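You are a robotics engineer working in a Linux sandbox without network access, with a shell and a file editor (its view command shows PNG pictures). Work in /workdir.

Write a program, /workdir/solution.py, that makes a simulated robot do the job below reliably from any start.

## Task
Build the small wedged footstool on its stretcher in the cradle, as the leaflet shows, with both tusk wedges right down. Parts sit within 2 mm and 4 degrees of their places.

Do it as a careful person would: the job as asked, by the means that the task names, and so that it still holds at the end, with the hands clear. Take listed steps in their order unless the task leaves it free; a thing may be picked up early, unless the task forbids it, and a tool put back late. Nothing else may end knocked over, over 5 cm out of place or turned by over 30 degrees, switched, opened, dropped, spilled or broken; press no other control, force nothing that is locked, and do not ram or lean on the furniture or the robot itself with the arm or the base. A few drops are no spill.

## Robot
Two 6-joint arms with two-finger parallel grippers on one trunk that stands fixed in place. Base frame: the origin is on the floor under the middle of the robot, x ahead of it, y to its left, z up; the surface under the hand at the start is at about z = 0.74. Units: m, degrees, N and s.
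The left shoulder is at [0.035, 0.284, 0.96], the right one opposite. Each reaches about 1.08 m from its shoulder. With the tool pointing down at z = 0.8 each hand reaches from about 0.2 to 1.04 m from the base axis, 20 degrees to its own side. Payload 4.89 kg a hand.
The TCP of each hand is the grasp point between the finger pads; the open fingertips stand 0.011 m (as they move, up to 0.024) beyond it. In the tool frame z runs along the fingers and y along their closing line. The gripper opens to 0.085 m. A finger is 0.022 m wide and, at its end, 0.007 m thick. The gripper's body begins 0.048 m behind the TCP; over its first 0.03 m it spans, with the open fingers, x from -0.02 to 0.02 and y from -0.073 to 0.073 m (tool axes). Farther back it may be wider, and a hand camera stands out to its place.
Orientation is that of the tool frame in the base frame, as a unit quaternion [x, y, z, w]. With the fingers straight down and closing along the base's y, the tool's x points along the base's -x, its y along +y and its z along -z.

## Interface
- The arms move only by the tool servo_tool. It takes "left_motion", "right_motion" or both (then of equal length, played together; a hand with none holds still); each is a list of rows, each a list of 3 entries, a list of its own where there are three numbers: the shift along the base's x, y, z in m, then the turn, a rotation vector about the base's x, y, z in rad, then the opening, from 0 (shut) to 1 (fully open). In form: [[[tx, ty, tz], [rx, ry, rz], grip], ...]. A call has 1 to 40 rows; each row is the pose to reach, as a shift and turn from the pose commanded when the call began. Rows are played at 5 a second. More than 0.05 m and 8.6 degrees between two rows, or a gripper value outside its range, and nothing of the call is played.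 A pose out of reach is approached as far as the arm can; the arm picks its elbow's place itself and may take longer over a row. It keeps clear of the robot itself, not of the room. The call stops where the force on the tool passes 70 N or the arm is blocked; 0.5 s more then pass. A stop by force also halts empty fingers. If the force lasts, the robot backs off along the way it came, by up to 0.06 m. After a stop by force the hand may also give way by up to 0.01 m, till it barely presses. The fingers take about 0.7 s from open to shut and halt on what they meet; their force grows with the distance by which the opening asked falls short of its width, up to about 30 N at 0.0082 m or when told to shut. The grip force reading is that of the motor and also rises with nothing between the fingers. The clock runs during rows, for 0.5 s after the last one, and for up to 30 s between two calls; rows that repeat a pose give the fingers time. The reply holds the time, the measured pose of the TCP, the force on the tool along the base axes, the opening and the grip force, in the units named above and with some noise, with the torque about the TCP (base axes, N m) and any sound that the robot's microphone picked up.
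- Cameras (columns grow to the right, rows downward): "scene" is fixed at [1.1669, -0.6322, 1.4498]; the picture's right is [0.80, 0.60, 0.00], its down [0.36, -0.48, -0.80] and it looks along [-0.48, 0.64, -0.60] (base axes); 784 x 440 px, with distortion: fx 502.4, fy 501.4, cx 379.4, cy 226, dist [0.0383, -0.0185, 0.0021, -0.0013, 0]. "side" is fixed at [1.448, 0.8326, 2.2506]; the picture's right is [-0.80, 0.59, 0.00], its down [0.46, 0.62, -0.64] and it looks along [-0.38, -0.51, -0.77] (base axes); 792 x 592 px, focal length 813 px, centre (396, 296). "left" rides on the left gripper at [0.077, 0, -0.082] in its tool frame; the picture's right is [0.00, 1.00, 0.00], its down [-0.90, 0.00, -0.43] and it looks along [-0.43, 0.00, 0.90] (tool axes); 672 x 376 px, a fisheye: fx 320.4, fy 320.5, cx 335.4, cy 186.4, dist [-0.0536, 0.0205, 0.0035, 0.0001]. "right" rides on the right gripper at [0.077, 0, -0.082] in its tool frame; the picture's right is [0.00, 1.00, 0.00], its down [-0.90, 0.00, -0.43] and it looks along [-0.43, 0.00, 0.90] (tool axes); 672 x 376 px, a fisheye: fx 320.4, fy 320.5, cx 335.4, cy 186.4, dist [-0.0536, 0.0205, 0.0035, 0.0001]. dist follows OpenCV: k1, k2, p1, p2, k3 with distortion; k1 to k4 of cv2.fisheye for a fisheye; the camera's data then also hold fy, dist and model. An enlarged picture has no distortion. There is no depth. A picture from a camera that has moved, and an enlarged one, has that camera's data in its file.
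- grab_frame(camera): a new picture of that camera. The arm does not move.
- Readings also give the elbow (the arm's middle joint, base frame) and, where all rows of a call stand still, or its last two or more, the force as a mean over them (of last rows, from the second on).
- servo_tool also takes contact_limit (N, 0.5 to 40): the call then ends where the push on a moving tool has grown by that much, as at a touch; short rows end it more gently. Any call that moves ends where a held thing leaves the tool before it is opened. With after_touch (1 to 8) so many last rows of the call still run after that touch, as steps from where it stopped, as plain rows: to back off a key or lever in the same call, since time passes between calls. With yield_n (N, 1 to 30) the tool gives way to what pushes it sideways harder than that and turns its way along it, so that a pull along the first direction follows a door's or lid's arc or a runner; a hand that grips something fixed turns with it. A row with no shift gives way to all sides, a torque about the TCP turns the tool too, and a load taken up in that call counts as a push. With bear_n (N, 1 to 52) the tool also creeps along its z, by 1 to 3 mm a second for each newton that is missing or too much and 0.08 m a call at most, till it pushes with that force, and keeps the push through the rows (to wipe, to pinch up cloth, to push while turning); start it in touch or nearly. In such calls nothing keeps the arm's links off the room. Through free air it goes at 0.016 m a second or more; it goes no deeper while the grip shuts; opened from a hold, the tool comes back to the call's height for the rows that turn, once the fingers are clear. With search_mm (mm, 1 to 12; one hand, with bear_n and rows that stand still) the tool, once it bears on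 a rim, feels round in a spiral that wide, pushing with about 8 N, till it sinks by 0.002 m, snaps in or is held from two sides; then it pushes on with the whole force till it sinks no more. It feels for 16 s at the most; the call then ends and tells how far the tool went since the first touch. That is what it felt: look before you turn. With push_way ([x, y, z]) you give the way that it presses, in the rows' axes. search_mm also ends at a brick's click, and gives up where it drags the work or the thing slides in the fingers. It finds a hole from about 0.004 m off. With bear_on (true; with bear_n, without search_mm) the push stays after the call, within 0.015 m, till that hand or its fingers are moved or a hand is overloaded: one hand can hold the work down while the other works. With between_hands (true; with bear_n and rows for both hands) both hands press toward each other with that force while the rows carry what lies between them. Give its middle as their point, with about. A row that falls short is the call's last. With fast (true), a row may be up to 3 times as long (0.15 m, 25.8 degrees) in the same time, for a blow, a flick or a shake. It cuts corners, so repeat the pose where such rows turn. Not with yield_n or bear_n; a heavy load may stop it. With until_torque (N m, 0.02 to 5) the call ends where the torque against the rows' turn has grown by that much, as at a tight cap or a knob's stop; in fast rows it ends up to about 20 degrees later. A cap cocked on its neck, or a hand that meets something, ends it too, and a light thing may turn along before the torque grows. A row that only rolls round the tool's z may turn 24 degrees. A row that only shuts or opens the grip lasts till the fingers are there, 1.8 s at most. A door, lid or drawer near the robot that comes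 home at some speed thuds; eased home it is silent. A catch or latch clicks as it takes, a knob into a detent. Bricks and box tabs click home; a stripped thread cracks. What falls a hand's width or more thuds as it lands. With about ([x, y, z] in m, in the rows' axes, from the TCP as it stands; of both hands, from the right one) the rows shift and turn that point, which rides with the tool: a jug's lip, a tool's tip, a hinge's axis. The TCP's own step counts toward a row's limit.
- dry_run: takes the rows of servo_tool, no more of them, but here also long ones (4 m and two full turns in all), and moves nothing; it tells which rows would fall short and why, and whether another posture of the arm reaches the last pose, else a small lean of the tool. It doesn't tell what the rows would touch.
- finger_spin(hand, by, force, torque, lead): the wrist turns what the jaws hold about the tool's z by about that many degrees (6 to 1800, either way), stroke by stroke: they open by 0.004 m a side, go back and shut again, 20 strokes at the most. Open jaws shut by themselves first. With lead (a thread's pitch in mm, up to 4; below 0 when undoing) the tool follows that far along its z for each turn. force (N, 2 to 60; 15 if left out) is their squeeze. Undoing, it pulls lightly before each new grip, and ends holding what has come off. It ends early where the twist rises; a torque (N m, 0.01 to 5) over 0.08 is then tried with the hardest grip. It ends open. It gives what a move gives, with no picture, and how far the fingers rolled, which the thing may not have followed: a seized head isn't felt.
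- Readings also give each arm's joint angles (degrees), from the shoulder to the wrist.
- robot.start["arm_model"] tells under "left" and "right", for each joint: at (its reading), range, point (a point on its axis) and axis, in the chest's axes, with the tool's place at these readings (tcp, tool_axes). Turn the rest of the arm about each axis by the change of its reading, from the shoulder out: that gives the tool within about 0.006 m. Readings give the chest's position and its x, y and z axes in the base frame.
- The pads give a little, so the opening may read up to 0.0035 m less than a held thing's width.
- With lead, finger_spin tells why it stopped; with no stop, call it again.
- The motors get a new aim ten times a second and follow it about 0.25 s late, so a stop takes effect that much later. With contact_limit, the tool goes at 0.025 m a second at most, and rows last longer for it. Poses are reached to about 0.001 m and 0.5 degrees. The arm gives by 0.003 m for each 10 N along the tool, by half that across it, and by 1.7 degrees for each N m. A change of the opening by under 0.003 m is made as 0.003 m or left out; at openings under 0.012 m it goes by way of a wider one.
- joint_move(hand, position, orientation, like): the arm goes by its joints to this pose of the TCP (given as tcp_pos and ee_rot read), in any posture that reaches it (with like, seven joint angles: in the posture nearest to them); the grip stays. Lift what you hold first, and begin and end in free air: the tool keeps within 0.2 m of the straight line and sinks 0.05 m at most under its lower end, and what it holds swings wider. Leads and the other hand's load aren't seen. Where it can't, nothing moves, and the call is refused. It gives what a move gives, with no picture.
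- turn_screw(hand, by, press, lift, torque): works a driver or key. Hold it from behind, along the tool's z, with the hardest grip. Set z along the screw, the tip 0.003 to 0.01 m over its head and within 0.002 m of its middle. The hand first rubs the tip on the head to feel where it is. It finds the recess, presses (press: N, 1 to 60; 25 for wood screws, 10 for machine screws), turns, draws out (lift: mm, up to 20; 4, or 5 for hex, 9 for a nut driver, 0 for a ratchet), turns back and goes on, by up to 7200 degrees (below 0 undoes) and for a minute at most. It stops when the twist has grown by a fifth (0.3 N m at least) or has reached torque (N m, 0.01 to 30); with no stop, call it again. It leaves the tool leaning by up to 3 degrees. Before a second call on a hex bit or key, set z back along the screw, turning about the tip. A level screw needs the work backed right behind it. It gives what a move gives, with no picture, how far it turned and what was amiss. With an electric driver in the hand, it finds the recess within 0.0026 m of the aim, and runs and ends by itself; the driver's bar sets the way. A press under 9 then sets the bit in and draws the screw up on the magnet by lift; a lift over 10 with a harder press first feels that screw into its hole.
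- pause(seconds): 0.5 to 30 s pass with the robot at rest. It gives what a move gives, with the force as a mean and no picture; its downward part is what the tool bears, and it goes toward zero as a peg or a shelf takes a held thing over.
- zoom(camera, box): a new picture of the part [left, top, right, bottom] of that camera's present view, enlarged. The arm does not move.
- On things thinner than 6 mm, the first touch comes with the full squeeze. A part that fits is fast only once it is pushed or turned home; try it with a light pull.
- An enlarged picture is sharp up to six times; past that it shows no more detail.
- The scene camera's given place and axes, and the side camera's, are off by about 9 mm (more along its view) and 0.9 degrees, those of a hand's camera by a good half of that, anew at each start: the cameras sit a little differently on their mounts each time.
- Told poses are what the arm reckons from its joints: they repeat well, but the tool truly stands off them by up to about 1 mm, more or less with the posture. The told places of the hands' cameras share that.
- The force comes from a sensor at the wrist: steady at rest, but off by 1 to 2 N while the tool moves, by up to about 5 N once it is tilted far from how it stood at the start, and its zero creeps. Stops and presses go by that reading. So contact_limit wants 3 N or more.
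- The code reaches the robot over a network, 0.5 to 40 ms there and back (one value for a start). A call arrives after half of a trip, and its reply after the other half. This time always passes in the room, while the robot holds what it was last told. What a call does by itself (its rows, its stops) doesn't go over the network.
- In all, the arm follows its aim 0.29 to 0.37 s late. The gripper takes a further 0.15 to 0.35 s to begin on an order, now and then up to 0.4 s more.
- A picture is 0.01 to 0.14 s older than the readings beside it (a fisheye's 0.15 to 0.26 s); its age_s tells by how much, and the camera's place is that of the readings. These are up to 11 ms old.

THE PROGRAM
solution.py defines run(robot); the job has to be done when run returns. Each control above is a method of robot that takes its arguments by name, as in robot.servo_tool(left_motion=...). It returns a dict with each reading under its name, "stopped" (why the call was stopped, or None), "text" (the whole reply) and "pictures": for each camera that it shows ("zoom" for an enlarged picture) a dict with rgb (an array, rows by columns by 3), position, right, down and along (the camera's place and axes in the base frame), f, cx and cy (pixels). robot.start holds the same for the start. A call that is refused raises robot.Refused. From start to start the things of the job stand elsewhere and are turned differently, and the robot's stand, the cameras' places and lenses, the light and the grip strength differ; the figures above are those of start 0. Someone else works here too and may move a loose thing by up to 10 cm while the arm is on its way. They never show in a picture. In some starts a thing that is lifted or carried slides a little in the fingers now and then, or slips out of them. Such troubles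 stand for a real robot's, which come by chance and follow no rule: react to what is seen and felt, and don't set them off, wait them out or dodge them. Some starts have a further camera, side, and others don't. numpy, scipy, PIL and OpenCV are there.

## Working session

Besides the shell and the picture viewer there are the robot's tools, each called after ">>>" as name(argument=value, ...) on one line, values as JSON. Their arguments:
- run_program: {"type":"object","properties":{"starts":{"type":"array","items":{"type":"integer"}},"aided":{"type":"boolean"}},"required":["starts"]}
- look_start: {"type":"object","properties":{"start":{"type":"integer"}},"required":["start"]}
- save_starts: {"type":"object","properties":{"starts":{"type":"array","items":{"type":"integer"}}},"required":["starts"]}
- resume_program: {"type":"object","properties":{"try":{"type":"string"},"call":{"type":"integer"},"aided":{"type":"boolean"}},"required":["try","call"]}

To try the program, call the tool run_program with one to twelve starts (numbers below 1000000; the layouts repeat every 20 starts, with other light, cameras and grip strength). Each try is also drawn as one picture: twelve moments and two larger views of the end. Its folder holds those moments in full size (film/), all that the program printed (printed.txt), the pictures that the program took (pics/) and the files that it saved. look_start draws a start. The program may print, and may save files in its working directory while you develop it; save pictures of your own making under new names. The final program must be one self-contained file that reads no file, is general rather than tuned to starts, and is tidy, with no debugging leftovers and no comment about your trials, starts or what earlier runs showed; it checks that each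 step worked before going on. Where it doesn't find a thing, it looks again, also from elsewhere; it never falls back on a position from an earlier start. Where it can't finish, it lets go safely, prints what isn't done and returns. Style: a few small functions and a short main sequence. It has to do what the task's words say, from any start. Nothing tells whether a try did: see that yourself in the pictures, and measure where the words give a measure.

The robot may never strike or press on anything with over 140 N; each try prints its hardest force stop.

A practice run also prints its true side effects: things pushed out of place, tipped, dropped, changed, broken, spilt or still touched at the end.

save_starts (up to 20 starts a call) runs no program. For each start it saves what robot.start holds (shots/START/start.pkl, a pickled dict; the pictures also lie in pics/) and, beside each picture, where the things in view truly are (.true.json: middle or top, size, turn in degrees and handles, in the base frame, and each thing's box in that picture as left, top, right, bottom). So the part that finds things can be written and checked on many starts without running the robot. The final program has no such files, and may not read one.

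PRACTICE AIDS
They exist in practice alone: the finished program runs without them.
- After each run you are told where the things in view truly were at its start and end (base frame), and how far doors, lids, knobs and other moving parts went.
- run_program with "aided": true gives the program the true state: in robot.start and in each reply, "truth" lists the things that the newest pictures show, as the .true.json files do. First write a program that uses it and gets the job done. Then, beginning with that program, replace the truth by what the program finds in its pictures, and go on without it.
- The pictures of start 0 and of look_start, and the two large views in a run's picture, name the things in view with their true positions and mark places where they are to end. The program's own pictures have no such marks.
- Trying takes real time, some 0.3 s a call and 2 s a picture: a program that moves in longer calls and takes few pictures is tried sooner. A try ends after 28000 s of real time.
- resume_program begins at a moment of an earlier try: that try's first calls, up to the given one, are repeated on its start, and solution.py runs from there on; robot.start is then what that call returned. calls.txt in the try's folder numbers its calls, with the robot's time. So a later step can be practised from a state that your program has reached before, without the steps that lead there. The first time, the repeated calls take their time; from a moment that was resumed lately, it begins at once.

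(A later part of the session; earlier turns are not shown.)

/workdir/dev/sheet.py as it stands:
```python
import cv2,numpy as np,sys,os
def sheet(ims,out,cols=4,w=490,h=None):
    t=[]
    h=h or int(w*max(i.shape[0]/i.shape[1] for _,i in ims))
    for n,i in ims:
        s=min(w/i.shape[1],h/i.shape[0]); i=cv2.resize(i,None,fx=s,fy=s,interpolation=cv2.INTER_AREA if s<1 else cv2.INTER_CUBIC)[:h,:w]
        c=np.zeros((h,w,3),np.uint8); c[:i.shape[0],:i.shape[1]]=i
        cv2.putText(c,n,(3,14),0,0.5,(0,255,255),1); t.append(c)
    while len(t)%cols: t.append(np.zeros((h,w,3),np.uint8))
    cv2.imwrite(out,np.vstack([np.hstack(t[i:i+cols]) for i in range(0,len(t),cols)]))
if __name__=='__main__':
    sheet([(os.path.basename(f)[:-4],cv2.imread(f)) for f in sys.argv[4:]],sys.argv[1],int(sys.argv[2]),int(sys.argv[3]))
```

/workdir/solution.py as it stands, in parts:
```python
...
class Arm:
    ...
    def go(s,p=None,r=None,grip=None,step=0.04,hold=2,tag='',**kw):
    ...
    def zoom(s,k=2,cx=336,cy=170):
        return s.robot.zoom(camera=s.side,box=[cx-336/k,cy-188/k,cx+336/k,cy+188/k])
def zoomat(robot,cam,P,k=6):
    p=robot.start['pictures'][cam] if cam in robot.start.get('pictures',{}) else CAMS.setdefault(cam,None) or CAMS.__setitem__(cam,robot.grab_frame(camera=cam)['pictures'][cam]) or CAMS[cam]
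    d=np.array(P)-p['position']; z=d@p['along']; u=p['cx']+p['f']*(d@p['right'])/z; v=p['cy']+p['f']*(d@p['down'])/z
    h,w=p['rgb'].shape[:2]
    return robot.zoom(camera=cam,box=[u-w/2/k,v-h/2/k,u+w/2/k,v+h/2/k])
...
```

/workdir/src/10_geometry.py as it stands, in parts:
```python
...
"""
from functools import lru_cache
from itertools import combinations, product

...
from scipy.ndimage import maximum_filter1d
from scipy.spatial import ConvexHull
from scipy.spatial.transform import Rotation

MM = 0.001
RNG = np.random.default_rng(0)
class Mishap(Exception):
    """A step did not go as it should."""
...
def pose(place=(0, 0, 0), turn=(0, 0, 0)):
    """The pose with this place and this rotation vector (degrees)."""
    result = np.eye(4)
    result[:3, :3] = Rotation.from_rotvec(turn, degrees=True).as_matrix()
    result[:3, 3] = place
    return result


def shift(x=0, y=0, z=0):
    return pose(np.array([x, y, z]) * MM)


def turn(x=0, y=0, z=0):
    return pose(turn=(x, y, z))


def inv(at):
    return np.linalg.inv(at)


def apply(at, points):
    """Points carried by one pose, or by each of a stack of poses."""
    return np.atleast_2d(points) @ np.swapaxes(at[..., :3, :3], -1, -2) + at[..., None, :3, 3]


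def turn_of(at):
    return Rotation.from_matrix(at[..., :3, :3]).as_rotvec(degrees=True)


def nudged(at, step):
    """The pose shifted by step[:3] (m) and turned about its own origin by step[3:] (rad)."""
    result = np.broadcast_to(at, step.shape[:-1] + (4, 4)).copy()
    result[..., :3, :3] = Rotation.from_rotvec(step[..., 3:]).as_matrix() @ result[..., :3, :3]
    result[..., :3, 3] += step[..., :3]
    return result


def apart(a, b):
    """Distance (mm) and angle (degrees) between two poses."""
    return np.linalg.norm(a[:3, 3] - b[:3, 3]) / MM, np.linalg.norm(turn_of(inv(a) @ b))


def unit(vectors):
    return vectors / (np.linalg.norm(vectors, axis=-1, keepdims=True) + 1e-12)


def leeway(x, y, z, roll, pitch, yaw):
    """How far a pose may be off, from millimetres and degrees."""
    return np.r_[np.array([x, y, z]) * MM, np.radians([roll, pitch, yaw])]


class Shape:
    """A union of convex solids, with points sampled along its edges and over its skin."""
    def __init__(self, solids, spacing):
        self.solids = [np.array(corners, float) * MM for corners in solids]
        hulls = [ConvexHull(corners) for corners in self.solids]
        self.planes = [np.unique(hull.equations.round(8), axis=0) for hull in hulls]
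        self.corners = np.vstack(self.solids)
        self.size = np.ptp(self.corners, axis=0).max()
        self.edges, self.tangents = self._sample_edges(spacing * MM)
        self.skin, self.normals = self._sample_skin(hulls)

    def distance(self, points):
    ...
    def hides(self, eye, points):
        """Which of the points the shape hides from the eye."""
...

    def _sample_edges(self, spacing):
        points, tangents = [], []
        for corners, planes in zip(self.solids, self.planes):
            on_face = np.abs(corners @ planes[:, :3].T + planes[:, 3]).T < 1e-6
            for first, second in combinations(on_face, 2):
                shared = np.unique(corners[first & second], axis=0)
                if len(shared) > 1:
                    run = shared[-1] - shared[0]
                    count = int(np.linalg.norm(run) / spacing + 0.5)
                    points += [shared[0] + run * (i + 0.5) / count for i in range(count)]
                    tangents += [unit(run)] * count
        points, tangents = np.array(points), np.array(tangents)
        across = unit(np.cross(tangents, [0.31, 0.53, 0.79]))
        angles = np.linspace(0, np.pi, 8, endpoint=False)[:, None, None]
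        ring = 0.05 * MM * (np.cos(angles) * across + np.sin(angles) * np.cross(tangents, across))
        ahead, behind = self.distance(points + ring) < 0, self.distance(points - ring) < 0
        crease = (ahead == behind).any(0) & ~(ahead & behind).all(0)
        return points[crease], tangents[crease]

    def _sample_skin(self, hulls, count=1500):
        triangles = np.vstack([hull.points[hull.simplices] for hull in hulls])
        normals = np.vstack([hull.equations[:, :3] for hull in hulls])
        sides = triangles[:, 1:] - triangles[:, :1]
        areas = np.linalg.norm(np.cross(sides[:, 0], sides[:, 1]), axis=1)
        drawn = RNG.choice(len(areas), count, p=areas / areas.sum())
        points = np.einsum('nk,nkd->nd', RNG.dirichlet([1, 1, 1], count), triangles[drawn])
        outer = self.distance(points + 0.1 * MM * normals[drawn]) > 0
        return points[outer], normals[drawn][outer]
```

```bash
cd /workdir && python - <<'E'
import re
g=open('src/10_geometry.py').read()
g=g.replace("from functools import lru_cache\n","from collections import namedtuple\nfrom functools import cached_property, lru_cache\n")
g=g.replace("from scipy.spatial import ConvexHull\n","from scipy.spatial import ConvexHull, cKDTree\n")
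g=g.replace('''def apart(a, b):''','''def step_between(a, b):
    """The step that nudges pose a to pose b."""
    return np.r_[b[:3, 3] - a[:3, 3], np.radians(turn_of(b @ inv(a)))]


def apart(a, b):''')
g=g.replace('''        self.skin, self.normals = self._sample_skin(hulls)
''','''        self.cloud = np.vstack([self.corners, self.edges, self._sample_skin(hulls)])
''')
g=g.replace('''    def _sample_edges(self, spacing):''','''    @cached_property
    def aspects(self):
        """For each of the DIRECTIONS, a choice of the edge points that show from there."""
        shown = [np.flatnonzero(~self.hides(2 * way, self.edges)) for way in DIRECTIONS]
        return np.array([points[np.linspace(0, len(points) - 1, 80).astype(int)] for points in shown])

    def _sample_edges(self, spacing):''')
g=g[:g.index("    def _sample_skin")]+'''    @staticmethod
    def _sample_skin(hulls, count=1000):
        triangles = np.vstack([hull.points[hull.simplices] for hull in hulls])
        sides = triangles[:, 1:] - triangles[:, :1]
        areas = np.linalg.norm(np.cross(sides[:, 0], sides[:, 1]), axis=1)
        drawn = RNG.choice(len(areas), count, p=areas / areas.sum())
        return np.einsum('nk,nkd->nd', RNG.dirichlet([1, 1, 1], count), triangles[drawn])


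DIRECTIONS = unit(np.array([way for way in product((-3, -1, 1, 3), repeat=3) if max(np.abs(way)) == 3]))


'''
open('src/10_geometry.py','w').write(g)
E
cat > src/20_models.py <<'E'
# ---------------------------------------------------------------- models

def box(x, y, z):
    """Corners of a box; each extent is a tuple of bounds or a half width."""
    return list(product(*[(-e, e) if np.isscalar(e) else e for e in (x, y, z)]))


def mirrored(axis, *solids):
    flip = np.where(np.arange(3) == axis, -1, 1)
    return [np.array(solid) * sign for solid in solids for sign in (1, flip)]


STRETCHER = Shape([box(75, 12, 24)] + mirrored(
    0, box((75, 92), 12, 15), *mirrored(1, box((92, 111), (4.5, 12), 15)),
    box((111, 124), 12, 15) + box((128,), 11, 12)), spacing=3)
END = Shape([box(9, 12.5, (-50, -13.5)), box(9, 12.5, (17.5, 56))] + mirrored(
    1, box(9, (12.5, 30), (-50, 56)), box(9, (30, 60), (-74, 56)),
    box(9, (23, 45), (56, 71)) + box(7, (25, 43), (74,))), spacing=4)
SEAT = Shape(mirrored(1, box(45, (19, 62), 8)) + mirrored(
    0, box((45, 74.5), 62, 8), box((93.5, 120), 62, 8), box((74.5, 93.5), 22.5, 8),
    *mirrored(1, box((74.5, 93.5), (45.5, 62), 8))), spacing=4)
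WEDGE = Shape([box(9.4, 8, (13.5, 33.5)),
               box((-9.4, 7.3), 4, (13.5,)) + box((-9.4, 1.9), 4, (-29.5,)) + box((-7.9, 0), 2.5, (-33.5,))], spacing=2)
JIG = Shape([box(170, 430, (-12, 0)),
             box((-46.5, 6.5), 45, (0, 52)), box((-46.5, -32.5), 45, (52, 74)), box((-7.5, 6.5), 45, (52, 74)),
             box((64, 96), (-318, -204), (0, 50)),
             box((-145, -15), (-282.5, -274.5), (0, 14)), box((-145, -15), (-255.5, -247.5), (0, 14)),
             box((-122.5, -114.5), (225, 355), (0, 14)), box((-95.5, -87.5), (225, 355), (0, 14)),
             box((-10, 100), (230, 240), (0, 12)), box((-10, 100), (350, 360), (0, 12))], spacing=8)
LEAFLET = Shape([box((92, 96), 210, (0,)) + box((-17, -13), 210, (265,))], spacing=12)


def fingertip(gap):
    """How far the fingertips stand beyond the TCP at this opening (mm)."""
    return np.sqrt(57 ** 2 - (gap / 2 - 5) ** 2) * 0.92 - 28.5


@lru_cache
def hand_shape(gap, with_camera=True):
    """Gripper, wrist and camera in the tool frame, at this opening (whole mm)."""
    pad, tip = gap / 2, fingertip(gap)
    finger = [box(11, (pad, pad + 7.5), (tip - 38, tip - 3)) + box(8, (pad, pad + 7.5), (tip,)),
              box(7.5, (pad + 7.5, pad + 13), (tip - 7,)) + box(7.5, (pad + 7.5, pad + 18), (tip - 38,)),
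              box(18, (pad + 1, pad + 30), (tip - 36,)) + box(20, (4, 58 + gap * 0.18), (-48, -78))]
    wrist = [(44 * np.cos(a), 44 * np.sin(a), z) for a in np.arange(8) * np.pi / 4 for z in (-78, -290)]
    body = [box(20, 40, (-48, -78)), box((-62, -20), 22, (-72, -120)), wrist]
    return Shape(mirrored(1, *finger) + body + [box((55, 102), 20, (-78, -135))] * with_camera, spacing=4)


E
cat > src/30_vision.py <<'E'
# ---------------------------------------------------------------- vision

class Body:
    """A shape at a pose: in the base frame, or in the tool frame of the arm that holds it."""

    def __init__(self, name, shape, at=None):
        self.name, self.shape, self.at, self.holder = name, shape, at, None

    def placed(self, tools):
        """The pose in the base frame, with the tools as they stood for a picture."""
        return tools[self.holder] @ self.at if self.holder else self.at


class View:
    """An undistorted picture by a hand's camera, with the hands as they stood when it was taken."""

    def __init__(self, arm, picture, arms):
        self.arm, self.told, self.sway = arm, camera_pose(picture), np.zeros(6)
        self.focal, self.centre = picture['f'], np.array([picture['cx'], picture['cy']]) - 0.5
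        self.image = cv2.GaussianBlur(np.asarray(picture['rgb'], np.float32), (0, 0), 1.0)
        self.extent = np.array(self.image.shape[1::-1])
        self.tools = {each: each.tool for each in arms}
        self.hands = [Body('hand', hand_shape(round(each.gap), each is not arm), each.tool) for each in arms]

    @property
    def at(self):
        return self.told @ nudged(np.eye(4), self.arm.mount_error + self.sway)

    def project(self, points):
        local = apply(inv(self.at), points)
        return self.focal * local[..., :2] / np.maximum(local[..., 2:], 0.01) + self.centre

    def visible_edges(self, body, scene):
        """Those edge points of the body that lie in the picture, hidden by neither a body nor a hand."""
        points = apply(body.placed(self.tools), body.shape.edges)
        pixels = self.project(points)
        seen = ((pixels > 6) & (pixels < self.extent - 7)).all(1)
        for other in dict.fromkeys([body] + scene + self.hands):
            back = inv(other.placed(self.tools))
            seen[seen] = ~other.shape.hides((back @ self.at)[:3, 3], apply(back, points[seen]))
        return np.flatnonzero(seen)

    @cached_property
    def edge_distances(self):
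        """For each of twelve directions, how far each pixel is from an edge that faces that way."""
        image = np.log(cv2.GaussianBlur(self.image, (0, 0), 1.0) + 30) * 1000
        slopes = [cv2.Sobel(image, cv2.CV_32F, *order).astype(np.int16) for order in ((1, 0), (0, 1))]
        edges = cv2.Canny(*slopes, 130, 260, L2gradient=True) > 0
        doubled = ((slopes[0] + 1j * slopes[1]) ** 2).sum(2)
        facing = [np.abs(np.angle(doubled * np.exp(-1j * k * np.pi / 6))) < 0.5 for k in range(12)]
        distances = np.array([cv2.distanceTransform(np.uint8(~(edges & way)), cv2.DIST_L2, 3) for way in facing])
        distances[:, [0, -1]] = distances[:, :, [0, -1]] = 255
        return np.uint8(np.minimum(distances, 255))

    def likeness(self, shape, poses, reach):
        """For each pose of the shape, the share of its edges that have one like them within reach (m)."""
        seen = (inv(self.at) @ poses).astype(np.float32)
        aspect = shape.aspects[np.argmin(np.einsum('nji,nj->ni', seen[:, :3, :3], seen[:, :3, 3]) @ DIRECTIONS.T, 1)]
        x, y, z = apply(seen, np.float32(shape.edges)[aspect]).T
        dx, dy, dz = (np.float32(shape.tangents)[aspect] @ seen[:, :3, :3].swapaxes(1, 2)).T
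        scale = self.focal / np.maximum(z, 0.01)
        column = np.clip(x * scale + self.centre[0] + 0.5, 0, self.extent[0] - 1).astype(int)
        row = np.clip(y * scale + self.centre[1] + 0.5, 0, self.extent[1] - 1).astype(int)
        way = np.rint(np.arctan2(z * dx - x * dz, y * dz - z * dy) * 12 / np.pi).astype(int)
        alike, unlike = (np.maximum(1 - self.edge_distances[(way + k) % 12, row, column] / (reach * scale + 1), 0)
                         for k in (0, 6))
        return (alike - 0.5 * unlike).mean(0)

    def edge_offsets(self, pixels, normals, reach):
        """Offset (px) of the likeliest edge along each normal within its reach, and its clarity (0 to 1)."""
        steps = np.arange(-int(reach.max()) - 3, int(reach.max()) + 4)
        along = normals[:, ::-1] * [1, -1]
        lines = pixels[:, None] + steps[:, None] * normals[:, None]
        colours = np.mean([cv2.remap(self.image, (lines + k * along[:, None]).astype(np.float32), None,
                                     cv2.INTER_LINEAR, borderMode=cv2.BORDER_REPLICATE) for k in (-3, -1, 1, 3)], 0)
        slope = np.linalg.norm(colours[:, 2:] - colours[:, :-2], axis=2)
        before, here, after = slope[:, :-2], slope[:, 1:-1], slope[:, 2:]
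        offsets = steps[2:-2] + 0.5 * (after - before) / np.maximum(2 * here - before - after, 1e-6)
        contrast = here / (np.linalg.norm(colours[:, 2:-2], axis=2) + 60)
        clarity = contrast ** 2 / (contrast ** 2 + 0.04 ** 2)
        clarity *= (here >= before) & (here > after) & (np.abs(offsets) < reach[:, None])
        best = np.arange(len(pixels)), np.argmax(clarity * np.exp(-(offsets / reach[:, None]) ** 2), axis=1)
        return offsets[best] * (clarity[best] > 0), clarity[best]

    def match(self, body, chosen, reach):
        """Matches chosen edge points: misses (m), clarities, a pixel's size there (m), and how the misses
        depend on a nudge of the body and of the camera."""
        placed, eye = body.placed(self.tools), self.at
        points = apply(placed, body.shape.edges[chosen])
        local = apply(inv(eye), points)
        across = unit(np.cross(local, body.shape.tangents[chosen] @ placed[:3, :3].T @ eye[:3, :3]))
        pixel = local[:, 2] / self.focal * np.linalg.norm(across[:, :2], axis=1) + 1e-9
        offsets, clarity = self.edge_offsets(self.project(points), unit(across[:, :2]), np.clip(reach / pixel, 2, 80))
        frame = eye[:3, :3].T @ placed[:3, :3] @ body.at[:3, :3].T
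        lever = body.shape.edges[chosen] @ body.at[:3, :3].T
        by_body = np.hstack([across @ frame, np.cross(lever, across @ frame)])
        return offsets * pixel, clarity, pixel, by_body, -np.hstack([across, np.cross(local, across)])


SWAY = leeway(0.25, 0.25, 0.25, 0.03, 0.03, 0.03)


def fit(views, free, scene, reaches=(2.5, 1.5, 0.8)):
    """Fits the bodies, and the cameras of any arms, that free gives a leeway to the pictures' edges, which are
    sought within ever shorter reaches (mm)."""
    bodies = [item for item in free if isinstance(item, Body)]
    slots = {item: np.arange(6) + 6 * i for i, item in enumerate([*free, *views])}
    prior = np.concatenate([free.get(item, SWAY) for item in slots]) ** -2.0
    moved = np.zeros(len(prior))
    for view in views:
        view.sway = np.zeros(6)
    for reach in np.array(reaches) * MM:
        pairs = [(view, body, view.visible_edges(body, scene)) for view in views for body in bodies]
        for _ in range(3):
            normal, pull = np.diag(prior), -prior * moved
            for view, body, chosen in (pair for pair in pairs if len(pair[2])):
                miss, clarity, pixel, by_body, by_camera = view.match(body, chosen, reach)
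                items = [item for item in (body, view, view.arm) if item in slots]
                slot = np.concatenate([slots[item] for item in items])
                rows = np.hstack([by_body] + [by_camera] * (len(items) - 1))
                scale = np.maximum(reach / 2.5, 0.8 * pixel)
                weight = clarity / (1 + (miss / scale) ** 2) ** 2 / (1.5 * scale) ** 2
                normal[np.ix_(slot, slot)] += rows.T * weight @ rows
                pull[slot] += rows.T @ (weight * miss)
            step = np.linalg.solve(normal, pull)
            moved += step
            for item, slot in slots.items():
                if item in bodies:
                    item.at = nudged(item.at, step[slot])
                elif item in views:
                    item.sway += step[slot]
                else:
                    item.mount_error += step[slot]


def support(views, body, scene):
    """The share of the body's visible edges that the pictures confirm."""
    votes = [np.zeros(10)]
    for view in views:
        chosen = view.visible_edges(body, scene)
        if len(chosen):
            miss, clarity, pixel, _, _ = view.match(body, chosen, 0.8 * MM)
            votes.append(clarity * np.exp(-(miss / np.maximum(0.5 * MM, 1.2 * pixel)) ** 2))
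    return np.concatenate(votes).mean()


def sift(views, shape, poses, stride, reach):
    """Lets many guessed poses climb toward the pictures' edges in ever shorter random strides, dropping the
    poorest as they go. The best come first."""
    def rate(candidates):
        return np.concatenate([sum(view.likeness(shape, candidates[i:i + 2000], reach * MM) for view in views)
                               for i in range(0, len(candidates), 2000)])

    for count, rounds in ((1500, 8), (400, 15), (120, 30), (40, 40)):
        scores = rate(poses)
        best = np.argsort(-scores)[:min(count, len(poses) // 2)]
        poses, scores = poses[best], scores[best]
        for _ in range(rounds):
            tried = nudged(poses, RNG.normal(size=(len(poses), 6)) * stride * (RNG.random((len(poses), 6)) < 0.5))
            rated = rate(tried)
            poses[rated > scores], scores = tried[rated > scores], np.maximum(rated, scores)
        stride, reach = stride * 0.55, reach * 0.6
    return poses[np.argsort(-scores)]


def camera_pose(picture):
    axes = np.column_stack([picture[key] for key in ('right', 'down', 'along')])
    return pose(picture['position'], turn_of(axes))


E
cat > src/40_arm.py <<'E'
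# ---------------------------------------------------------------- arms

class Arm:
    """An arm with its gripper and its camera; side is 1 on the left and -1 on the right."""
    UPPER, FORE, OFFSET, WRIST, HAND = 0.425, 0.392, 0.134, 0.1, 0.242

    def __init__(self, robot, name, side):
        self.robot, self.name, self.side = robot, name, side
        self.base = np.add(robot.start['chest position'], robot.start['arm_model'][name]['point'][0])
        self.read(robot.start)
        self.lens = robot.grab_frame(camera=name)['pictures'][name]
        self.mount, self.mount_error = inv(self.tool) @ camera_pose(self.lens), np.zeros(6)
        self.opening = min(self.gap / 85, 1)
        self.rest = pose(self.base + [0.47, 0, 0.14], (0, 180, 0))

    def read(self, reply):
        turned = Rotation.from_quat(reply[f'{self.name}_ee_rot']).as_rotvec(degrees=True)
        self.tool = pose(reply[f'{self.name}_tcp_pos'], turned)
        self.gap = max(reply[f'{self.name}_finger_gap'] / MM, 0)
        self.force = np.array(reply[f'{self.name}_wrist_force'])

    def play(self, steps, **options):
        """Plays one call's rows and tells why it stopped, if it did."""
        rows = [[list(step[:3]), list(step[3:]), self.opening] for step in steps]
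        reply = self.robot.servo_tool(**{f'{self.name}_motion': rows}, **options)
        self.read(reply)
        return reply['stopped']

    def move(self, *path, speed=200, touch=None):
        """Goes through the poses at up to this speed (mm/s). Tells whether a touch of so many newtons ended it."""
        poses = [self.tool]
        for target in path:
            last, (distance, angle) = poses[-1], apart(poses[-1], target)
            count = int(max(distance * 5 / speed, angle / min(8, speed / 10))) + 1
            poses += [nudged(last, step_between(last, target) * (k + 1) / count) for k in range(count)]
        poses += poses[-1:] * 2
        for first in range(0, len(poses) - 1, 22):
            steps = [step_between(poses[first], target) for target in poses[first + 1:first + 23]]
            stopped = self.play(steps, **({'contact_limit': touch} if touch else {}))
            if stopped and (not touch or 'left the tool' in stopped):
                raise Mishap(stopped)
            if stopped:
                return True
        return False

    def grip(self, gap):
        """Drives the fingers to this gap (mm)."""
        self.opening = min(gap / 85, 1)
        self.play(np.zeros((3, 6)))

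    def picture(self, target, radius):
        """An enlarged picture of what lies within this radius (mm) of the target."""
        ray = apply(inv(self.tool @ self.mount), target)[0]
        extent = np.array(self.lens['rgb'].shape[1::-1])
        middle = [self.lens['cx'], self.lens['cy']] + self.lens['f'] * unit(ray[:2]) * np.arccos(unit(ray)[2])
        middle = np.clip(middle, 60, extent - 60)
        half = np.clip(self.lens['f'] * np.arctan(radius * MM / np.linalg.norm(ray)), 56, 240)
        half = np.minimum(half, np.minimum(middle, extent - middle))
        corners = [int(edge) for edge in (*middle - half, *middle + half)]
        return self.robot.zoom(camera=self.name, box=corners)['pictures']['zoom']

    def wrist_axes(self, places, pointing):
        """For TCPs and the ways that the fingers point: the wrist, the elbow's axis and the middle wrist joint's."""
        wrist = places - self.HAND * pointing
        x, y, _ = (wrist - self.base).T
        heading = np.arctan2(y, x) + self.side * np.arcsin(np.minimum(self.OFFSET / np.hypot(x, y), 1))
        across = np.stack([-np.sin(heading), np.cos(heading), 0 * heading], -1)
        return wrist, across, unit(np.cross(pointing, across))

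    def roll(self, tools):
        """The angle (degrees) of the last joint at these poses of the tool."""
        ahead = self.wrist_axes(tools[:, :3, 3], tools[:, :3, 2])[2]
        return np.degrees(np.arctan2((ahead * tools[:, :3, 1]).sum(1), -(ahead * tools[:, :3, 0]).sum(1)))

    def posture(self, tools):
        """For poses of the tool: points along the arm's links, and how much of its range it needs (1 is all)."""
        wrist, across, ahead = self.wrist_axes(tools[:, :3, 3], tools[:, :3, 2])
        inward = -self.side * self.OFFSET * across
        span = wrist - self.WRIST * ahead - inward - self.base
        length = np.linalg.norm(span, axis=1, keepdims=True)
        along = np.minimum((self.UPPER ** 2 - self.FORE ** 2 + length ** 2) / (2 * length), self.UPPER)
        elbow = self.base + unit(span) * along + np.cross(unit(span), across) * np.sqrt(self.UPPER ** 2 - along ** 2)
        joints = [self.base + inward, elbow + inward, elbow, self.base + span, self.base + span + inward, wrist]
        links = np.hstack([np.linspace(a, b, 8, axis=1) for a, b in zip(joints, joints[1:])])
        sideways = np.abs((across * tools[:, :3, 2]).sum(1))
        return links, np.max([length[:, 0] / 0.806, np.abs(self.roll(tools)) / 165, sideways / 0.9], axis=0)

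    def way(self, start, target, spacing):
        """Poses in a straight line from start to target, turning the way that the last joint allows."""
        rolls = self.roll(np.array([start, target]))
        distance, angle = apart(start, target)
        count = int(max(distance, 5 * angle, 5 * np.ptp(rolls)) / spacing) + 2
        places, pointing = (np.linspace(start[:3, k], target[:3, k], count) for k in (3, 2))
        pointing, roll = unit(pointing), np.radians(np.linspace(*rolls, count))[:, None]
        ahead = self.wrist_axes(places, pointing)[2]
        x = -np.cos(roll) * ahead - np.sin(roll) * np.cross(pointing, ahead)
        tools = np.tile(np.eye(4), (count, 1, 1))
        tools[:, :3] = np.stack([x, np.cross(pointing, x), pointing, places], -1)
        return tools


E
cat > src/50_space.py <<'E'
# ---------------------------------------------------------------- the workplace

class Relief:
    """A height map of the table and of bodies on it, all grown by a margin (mm)."""

    def __init__(self, jig, bodies, margin):
        self.origin = jig.at[:2, 3] - 0.7
        self.heights = np.full((1400, 1400), jig.at[2, 3] + (margin - 12) * MM, np.float32)
        for body in bodies:
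            for corners, planes in zip(body.shape.solids, body.shape.planes):
                corners, (a, b, c, d) = apply(body.at, corners), (planes @ inv(body.at)).T
                low, high = self.cells(corners.min(0) - margin * MM), self.cells(corners.max(0) + margin * MM) + 1
                x, y = (self.origin[k] + np.arange(low[k], high[k]) * MM for k in (0, 1))
                crossing = (margin * MM - d - a * x[:, None, None] - b * y[:, None]) / (c + 1e-9)
                top, bottom = crossing[..., c > -1e-9].min(2), crossing[..., c < -1e-9].max(2)
                patch = self.heights[low[0]:high[0], low[1]:high[1]]
                patch[:] = np.maximum(patch, np.where(top > bottom, top, 0))

    def cells(self, points):
        return np.clip((points[..., :2] - self.origin) / MM + 0.5, 0, 1399).astype(int)

    def lift(self, poses, cloud):
        """How far a cloud of points has to be raised from each of the poses to be clear."""
        lifts = [np.zeros(0)]
        for first in range(0, len(poses), 100):
            points = apply(poses[first:first + 100], cloud)
            cells = self.cells(points)
            lifts.append((self.heights[cells[..., 0], cells[..., 1]] - points[..., 2]).max(1, initial=0))
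        return np.concatenate(lifts)


class Shop:
    """The arms and the things, and which of the things are known to be where they are thought to be."""

    def __init__(self, robot):
        self.robot = robot
        self.arms = [Arm(robot, 'right', -1), Arm(robot, 'left', 1)]
        self.jig, self.leaflet = Body('jig', JIG), Body('leaflet', LEAFLET)
        self.stretcher, self.seat = Body('stretcher', STRETCHER), Body('seat', SEAT)
        self.ends = [Body('end', END) for _ in range(2)]
        self.wedges = [Body('wedge', WEDGE) for _ in range(2)]
        self.things = [self.jig, self.leaflet, self.stretcher, *self.ends, self.seat, *self.wedges]
        self.known = []

    def standing(self, but=None):
        return [body for body in self.known if body is not but and not body.holder]

    def relief(self, margin, but=None):
        return Relief(self.jig, self.standing(but), margin)

    def other(self, arm):
        return self.arms[arm is self.arms[0]]

    def allows(self, arm, tools):
        """Which poses of the tool the arm reaches with its links clear of the things and of the other arm."""
        links, strain = arm.posture(tools)
        other = self.other(arm)
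        things = cKDTree(np.vstack([apply(body.at, body.shape.cloud) for body in self.standing()]))
        limb = cKDTree(np.vstack([other.posture(other.tool[None])[0][0], apply(other.tool, [0, 0, -0.12])]))
        near = [np.isfinite(tree.query(links, distance_upper_bound=gap)[0]).any(1)
                for tree, gap in ((things, 0.07), (limb, 0.15))]
        return (strain < 1) & ~near[0] & ~near[1]

    def view(self, arm, target, radius):
        return View(arm, arm.picture(target, radius), self.arms)


def route(shop, arm, start, target, cloud, relief, spacing):
    """A path that rises just enough for the cloud to clear the relief; None if the arm can't follow it."""
    way = arm.way(start, target, spacing)
    needed = way[:, 2, 3] + maximum_filter1d(relief.lift(way, cloud), 3)
    needed = np.minimum(np.maximum.accumulate(needed), np.maximum.accumulate(needed[::-1])[::-1])
    for extra in (0, 0.03, 0.06, 0.1):
        way[:, 2, 3] = needed + extra
        if shop.allows(arm, way[1:-1]).all():
            return [*way, target]
    return None


def travel(shop, arm, target):
    """Takes an empty hand to the target, well clear of everything."""
    for margin in (30, 15):
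        path = route(shop, arm, arm.tool, target, hand_shape(round(arm.gap)).cloud, shop.relief(margin), margin)
        if path:
            arm.move(*path)
            break
    if max(apart(arm.tool, target)) > 4:
        raise Mishap(f'the {arm.name} hand did not get where it should')


def viewpoints(shop, arm, target):
    """Poses of the tool above everything on the table from which its camera has the target in plain sight."""
    tools = np.array([turn(z=yaw) @ turn(y=180 + lean) for yaw in range(0, 360, 20) for lean in (-15, 0, 20)])
    sight = tools[:, :3, :3] @ unit(np.array([-3, 0, 4]))
    offset = tools[:, :3, :3] @ arm.mount[:3, 3]
    height = shop.jig.at[2, 3] + 0.29 + offset[:, 2:] - target[2]
    tools[:, :3, 3] = target + sight * height / sight[:, 2:] - offset
    return tools[shop.allows(arm, tools) & (shop.relief(20).lift(tools, hand_shape(85).cloud) == 0)]


def look_round(shop, arm, points, count, border=25):
    """Pictures of the points from several sides, chosen so that few of the points are hidden."""
    target = (points.min(0) + points.max(0)) / 2
    radius = np.linalg.norm(points - target, axis=1).max() / MM + border
    tools = viewpoints(shop, arm, target)
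    eyes = (tools @ arm.mount)[:, :3, 3]
    points = points[::len(points) // 100 + 1]
    hidden = [[body.shape.hides(eye, apply(inv(body.at), points)) for eye in apply(inv(body.at), eyes)]
              for body in shop.standing()]
    merit = 1.02 - np.any(hidden, axis=0).mean(-1)
    views = []
    for _ in range(min(count, len(tools))):
        detour = np.abs(arm.roll(tools) - arm.roll(arm.tool[None]))
        best = np.argmax(merit * RNG.uniform(0.9, 1, len(tools)) / (1 + detour / 150))
        travel(shop, arm, tools[best])
        views.append(shop.view(arm, target, radius))
        merit *= np.minimum(np.linalg.norm(unit(eyes - target) - unit(eyes[best] - target), axis=1), 0.8) ** 2
    return views


E
cat > dev/rec.py <<'E'
# ---- dev recorder
import pickle, time
np.set_printoptions(precision=2,suppress=True,linewidth=200)
LOG=open('log.txt','w')
def log(*a): print(*a,file=LOG,flush=True)
def show(at): return np.r_[at[:3,3]/MM,turn_of(at)]
def things(r):
    t=r.get('truth'); return (t['things'] if isinstance(t,dict) else t) or []
class Recorder:
    def __init__(s,robot):
        s.r=robot; s.start=robot.start; s.Refused=robot.Refused; s.f=open('zooms.pkl','wb'); s.n=0; s.last=robot.start; s.tag=''; s.truth=things(robot.start)
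    def __getattr__(s,name):
        def call(**kw):
            r=getattr(s.r,name)(**kw); s.last=r
            if things(r): s.truth=things(r)
            if name=='zoom':
                pickle.dump(dict({k:v for k,v in r.items() if k!='pictures'},camera=kw['camera'],tag=s.tag),s.f); s.f.flush()
                log(r['time_s'],'ZOOM',s.n,kw['camera'],s.tag,'f',r['pictures']['zoom']['f']); s.n+=1
            if name=='servo_tool':
                a='left' if 'left_motion' in kw else 'right'
                extra=[l for l in r['text'].split('\n') if not l.startswith(('left','right','chest','time'))]
                log('   ',r['time_s'],a,len(kw[a+'_motion']),kw.get('contact_limit',''),np.array(r[a+'_tcp_pos'])/MM,'F',r[a+'_wrist_force'],'gap',r[a+'_finger_gap'],r[a+'_grip_force'],*extra)
            return r
        return call
E
cat > dev/x_survey.py <<'E'
def run(robot):
    robot=Recorder(robot); shop=Shop(robot)
    c=[o for o in robot.truth if o['name']=='stool seat'][0]['centre']; J=pose([c[0]-0.045,c[1]-0.295,0.752])
    lf=[o for o in robot.truth if 'leaflet' in o['name']][0]['centre']
    shop.jig.at=J; shop.leaflet.at=pose([lf[0],lf[1],0.74]); shop.stretcher.at=J@shift(-20,0,76)@turn(z=90); shop.seat.at=J@shift(45,295,20)@turn(z=90)
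    shop.ends[0].at=J@shift(-80,-265,74)@turn(z=90); shop.ends[1].at=J@shift(-105,290,74)
    for w,y in zip(shop.wedges,(-290,-230)): w.at=J@shift(80,y,36.5)@turn(z=90)
    shop.known=list(shop.things)
    pickle.dump([b.at for b in shop.things],open('true.pkl','wb'))
    for arm in shop.arms:
        robot.tag='wide'
        arm.move(pose([0.68,arm.side*0.28,1.13],(0,180,0))@turn(z=arm.side*12))
        shop.view(arm,apply(arm.tool@arm.mount,[0,0,1])[0],1000)
        arm.move(arm.rest)
        shop.view(arm,np.array([0.78,arm.side*0.15,0.75]),500)
    for arm in shop.arms:
        robot.tag='survey'; t=time.time()
        look_round(shop,arm,apply(J,np.array(box(120,(arm.side*40,arm.side*360),(40,)))*MM),4)
        robot.tag='stool'
        look_round(shop,arm,apply(shop.stretcher.at,STRETCHER.edges),2)
        travel(shop,arm,arm.rest)
    print(robot.last['time_s'])
E
cat > dev/build.sh <<'E'
#!/bin/bash
cd /workdir; cat src/*.py "$@" > solution.py; python -m py_compile solution.py && wc -l solution.py
E
chmod +x dev/build.sh; dev/build.sh dev/rec.py dev/x_survey.py; time python -c "import solution"; rm -f log.txt
```

```text
631 solution.py
real	0m0.740s
user	0m0.623s
sys	0m0.112s
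```

>>> run_program(starts=[4], aided=true)

```text
start 4: the program crashed; ended at 2 s after 4 calls; force stops 0; side effects: none; picture: runs/008_start4/film.png
truly, at the start (base frame, m): stool end middle [0.78, -0.245, 0.826], turned 90.0 degrees; stool end middle [0.755, 0.31, 0.826], turned -180.0 degrees; tusk wedge middle [0.94, -0.27, 0.788], turned 90.0 degrees; tusk wedge middle [0.94, -0.21, 0.788], turned 90.0 degrees; stool seat middle [0.905, 0.315, 0.772], turned 90.0 degrees; footstool leaflet middle [0.572, 0.02, 0.873], turned 90.0 degrees
truly, at the end (base frame, m): stool end middle [0.78, -0.245, 0.826], turned 90.0 degrees; stool end middle [0.755, 0.31, 0.826], turned -180.0 degrees; tusk wedge middle [0.94, -0.27, 0.788], turned 90.0 degrees; tusk wedge middle [0.94, -0.21, 0.788], turned 90.0 degrees; stool seat middle [0.905, 0.315, 0.772], turned 90.0 degrees; footstool leaflet middle [0.572, 0.02, 0.873], turned 90.0 degrees
Traceback (most recent call last):
  File "solution.py", line 622, in run
    shop.view(arm,apply(arm.tool@arm.mount,[0,0,1])[0],1000)
    ~~~~~~~~~^^^^^^^^^^^^^^^^^^^^^^^^^^^^^^^^^^^^^^^^^^^^^^^
  File "solution.py", line 530, in view
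    return View(arm, arm.picture(target, radius), self.arms)
                     ~~~~~~~~~~~^^^^^^^^^^^^^^^^
  File "solution.py", line 424, in picture
    return self.robot.zoom(camera=self.name, box=corners)['pictures']['zoom']
           ~~~~~~~~~~~~~~~^^^^^^^^^^^^^^^^^^^^^^^^^^^^^^^
  File "solution.py", line 603, in call
    log(r['time_s'],'ZOOM',s.n,kw['camera'],s.tag,'f',r['pictures']['zoom']['f']); s.n+=1
        ~^^^^^^^^^^
KeyError: 'time_s'
```

```bash
cd /workdir && sed -i "s/r=getattr(s.r,name)(\*\*kw); s.last=r/r=getattr(s.r,name)(**kw); s.last={**s.last,**r}/; s/for k,v in r.items() if k!='pictures'/for k,v in s.last.items() if k!='pictures'/; s/log(r\['time_s'\],'ZOOM'/log(s.last['time_s'],'ZOOM'/" dev/rec.py && dev/build.sh dev/rec.py dev/x_survey.py
```

```text
631 solution.py
```

>>> run_program(starts=[4], aided=true)

```text
start 4: the program ran to its end; ended at 74 s after 38 calls; force stops 0; side effects: none; picture: runs/009_start4/film.png
truly, at the start (base frame, m): stool end middle [0.78, -0.245, 0.826], turned 90.0 degrees; stool end middle [0.755, 0.31, 0.826], turned -180.0 degrees; tusk wedge middle [0.94, -0.27, 0.788], turned 90.0 degrees; tusk wedge middle [0.94, -0.21, 0.788], turned 90.0 degrees; stool seat middle [0.905, 0.315, 0.772], turned 90.0 degrees; footstool leaflet middle [0.572, 0.02, 0.873], turned 90.0 degrees
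truly, at the end (base frame, m): stool end middle [0.78, -0.245, 0.826], turned 90.0 degrees; stool end middle [0.755, 0.31, 0.826], turned -180.0 degrees; tusk wedge middle [0.94, -0.27, 0.788], turned 90.0 degrees; tusk wedge middle [0.94, -0.21, 0.788], turned 90.0 degrees; stool seat middle [0.905, 0.315, 0.772], turned 90.0 degrees
73.9
```

```bash
cd /workdir && cut -c1-150 runs/009_start4/log.txt | head -40; python dev/sheet.py /tmp/s.png 6 280 runs/009_start4/pics/*zoom.png
```

```text
    1.9 right 6  [ 680.3 -280.5 1129.5] F [-0.4, 0.3, -0.1] gap 0.0851 0.0
1.9 ZOOM 0 right wide f 287.2
    4.3 right 8  [ 529.5 -419.2 1100.4] F [0.4, 0.4, 0.1] gap 0.0851 0.1
4.3 ZOOM 1 right wide f 265.3
    6.4 left 7  [ 680.2  280.1 1129.5] F [0.0, 0.0, -0.4] gap 0.0851 0.0
6.4 ZOOM 2 left wide f 287.2
    8.7 left 8  [ 529.3  420.  1100.5] F [0.2, -0.5, 0.1] gap 0.0851 0.0
8.7 ZOOM 3 left wide f 265.6
    12.1 right 13  [ 699.1 -238.3 1041.8] F [-0.3, -0.1, 0.2] gap 0.0851 0.0
12.1 ZOOM 4 right survey f 514.4
    16.6 right 19  [ 888.8 -349.1 1042.3] F [-0.3, 0.3, 0.2] gap 0.0851 0.1
16.6 ZOOM 5 right survey f 516.3
    21.8 right 22  [ 878.7 -213.8 1042.7] F [-0.5, -0.5, 0.0] gap 0.0851 0.1
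    26.0 right 18  [ 871.9 -118.8 1042.1] F [-0.5, -0.6, -0.3] gap 0.0851 0.1
26.0 ZOOM 6 right survey f 454.4
    30.0 right 16  [ 632.2   11.7 1042.2] F [0.8, -0.3, 0.6] gap 0.0851 0.0
30.0 ZOOM 7 right survey f 627.5
    32.8 right 10  [ 647.5  182.5 1041.7] F [0.5, -0.3, 0.5] gap 0.0851 0.0
32.8 ZOOM 8 right stool f 845.0
    37.1 right 18  [ 603.5  -65.4 1042. ] F [-0.1, 0.2, 0.3] gap 0.0851 0.0
37.1 ZOOM 9 right stool f 843.6
    41.2 right 17  [ 530.  -420.2 1100.1] F [-0.1, 0.5, -0.3] gap 0.0851 0.0
    44.4 left 12  [ 699.7  277.8 1041.7] F [0.1, 0.2, -0.2] gap 0.0851 0.1
44.4 ZOOM 10 left survey f 512.3
    49.1 left 20  [ 775.3   72.5 1041.7] F [-0.2, 0.4, -0.3] gap 0.0851 0.1
49.1 ZOOM 11 left survey f 512.3
    54.2 left 22  [ 852.7  286.5 1042.3] F [-0.1, -0.1, 0.0] gap 0.0851 0.0
    57.5 left 13  [ 889.3  387.8 1042.7] F [-0.3, -0.5, -0.6] gap 0.0851 0.0
57.5 ZOOM 12 left survey f 512.3
    61.2 left 15  [ 917.9  241.7 1041.9] F [-1.1, 0.5, -0.8] gap 0.0851 0.1
61.2 ZOOM 13 left survey f 452.8
    64.4 left 12  [ 890.8   20.2 1041.8] F [-0.6, 0.2, -0.5] gap 0.0851 0.1
64.4 ZOOM 14 left stool f 603.6
    68.9 left 19  [ 883.8  267.  1042. ] F [0.2, -0.3, 0.0] gap 0.0851 0.2
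68.9 ZOOM 15 left stool f 840.3
    73.9 left 21  [ 529.7  420.2 1100.1] F [0.6, -0.1, -0.6] gap 0.0851 0.0
```

View /tmp/s.png

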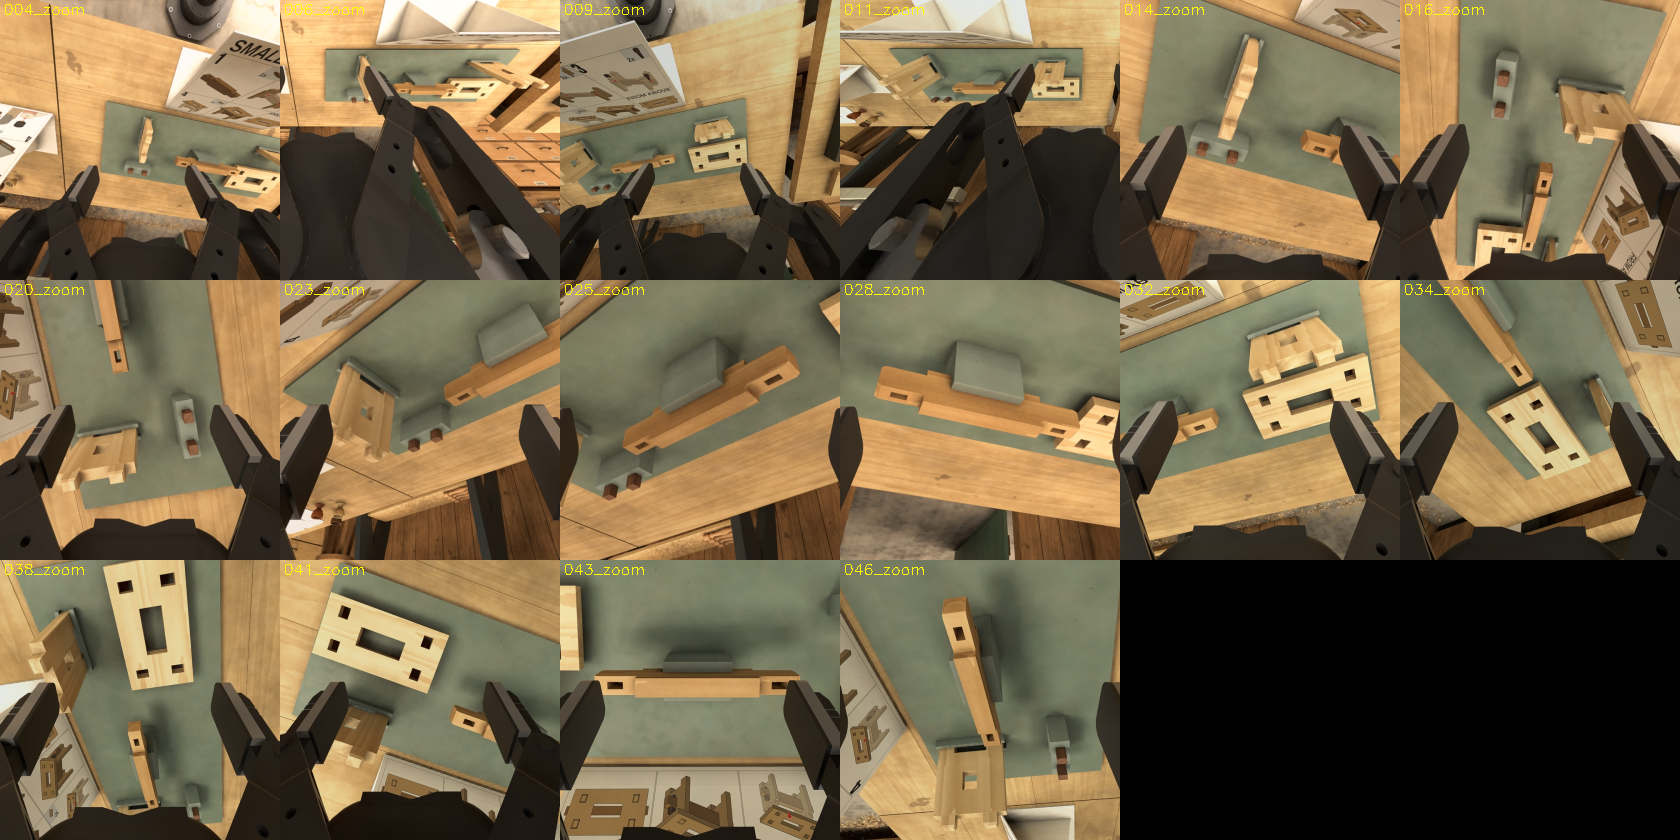

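```bash
cd /workdir && python - <<'E'
s=open('dev/x_survey.py').read()
s=s.replace("""        arm.move(arm.rest)
        shop.view(arm,np.array([0.78,arm.side*0.15,0.75]),500)
""","""        arm.move(pose([0.76,arm.side*0.26,1.13],(0,180,0))@turn(z=arm.side*40))
        shop.view(arm,apply(arm.tool@arm.mount,[0,-0.1,1])[0],1000)
        arm.move(arm.rest)
""")
open('dev/x_survey.py','w').write(s)
E
dev/build.sh dev/rec.py dev/x_survey.py
```

```text
632 solution.py
```

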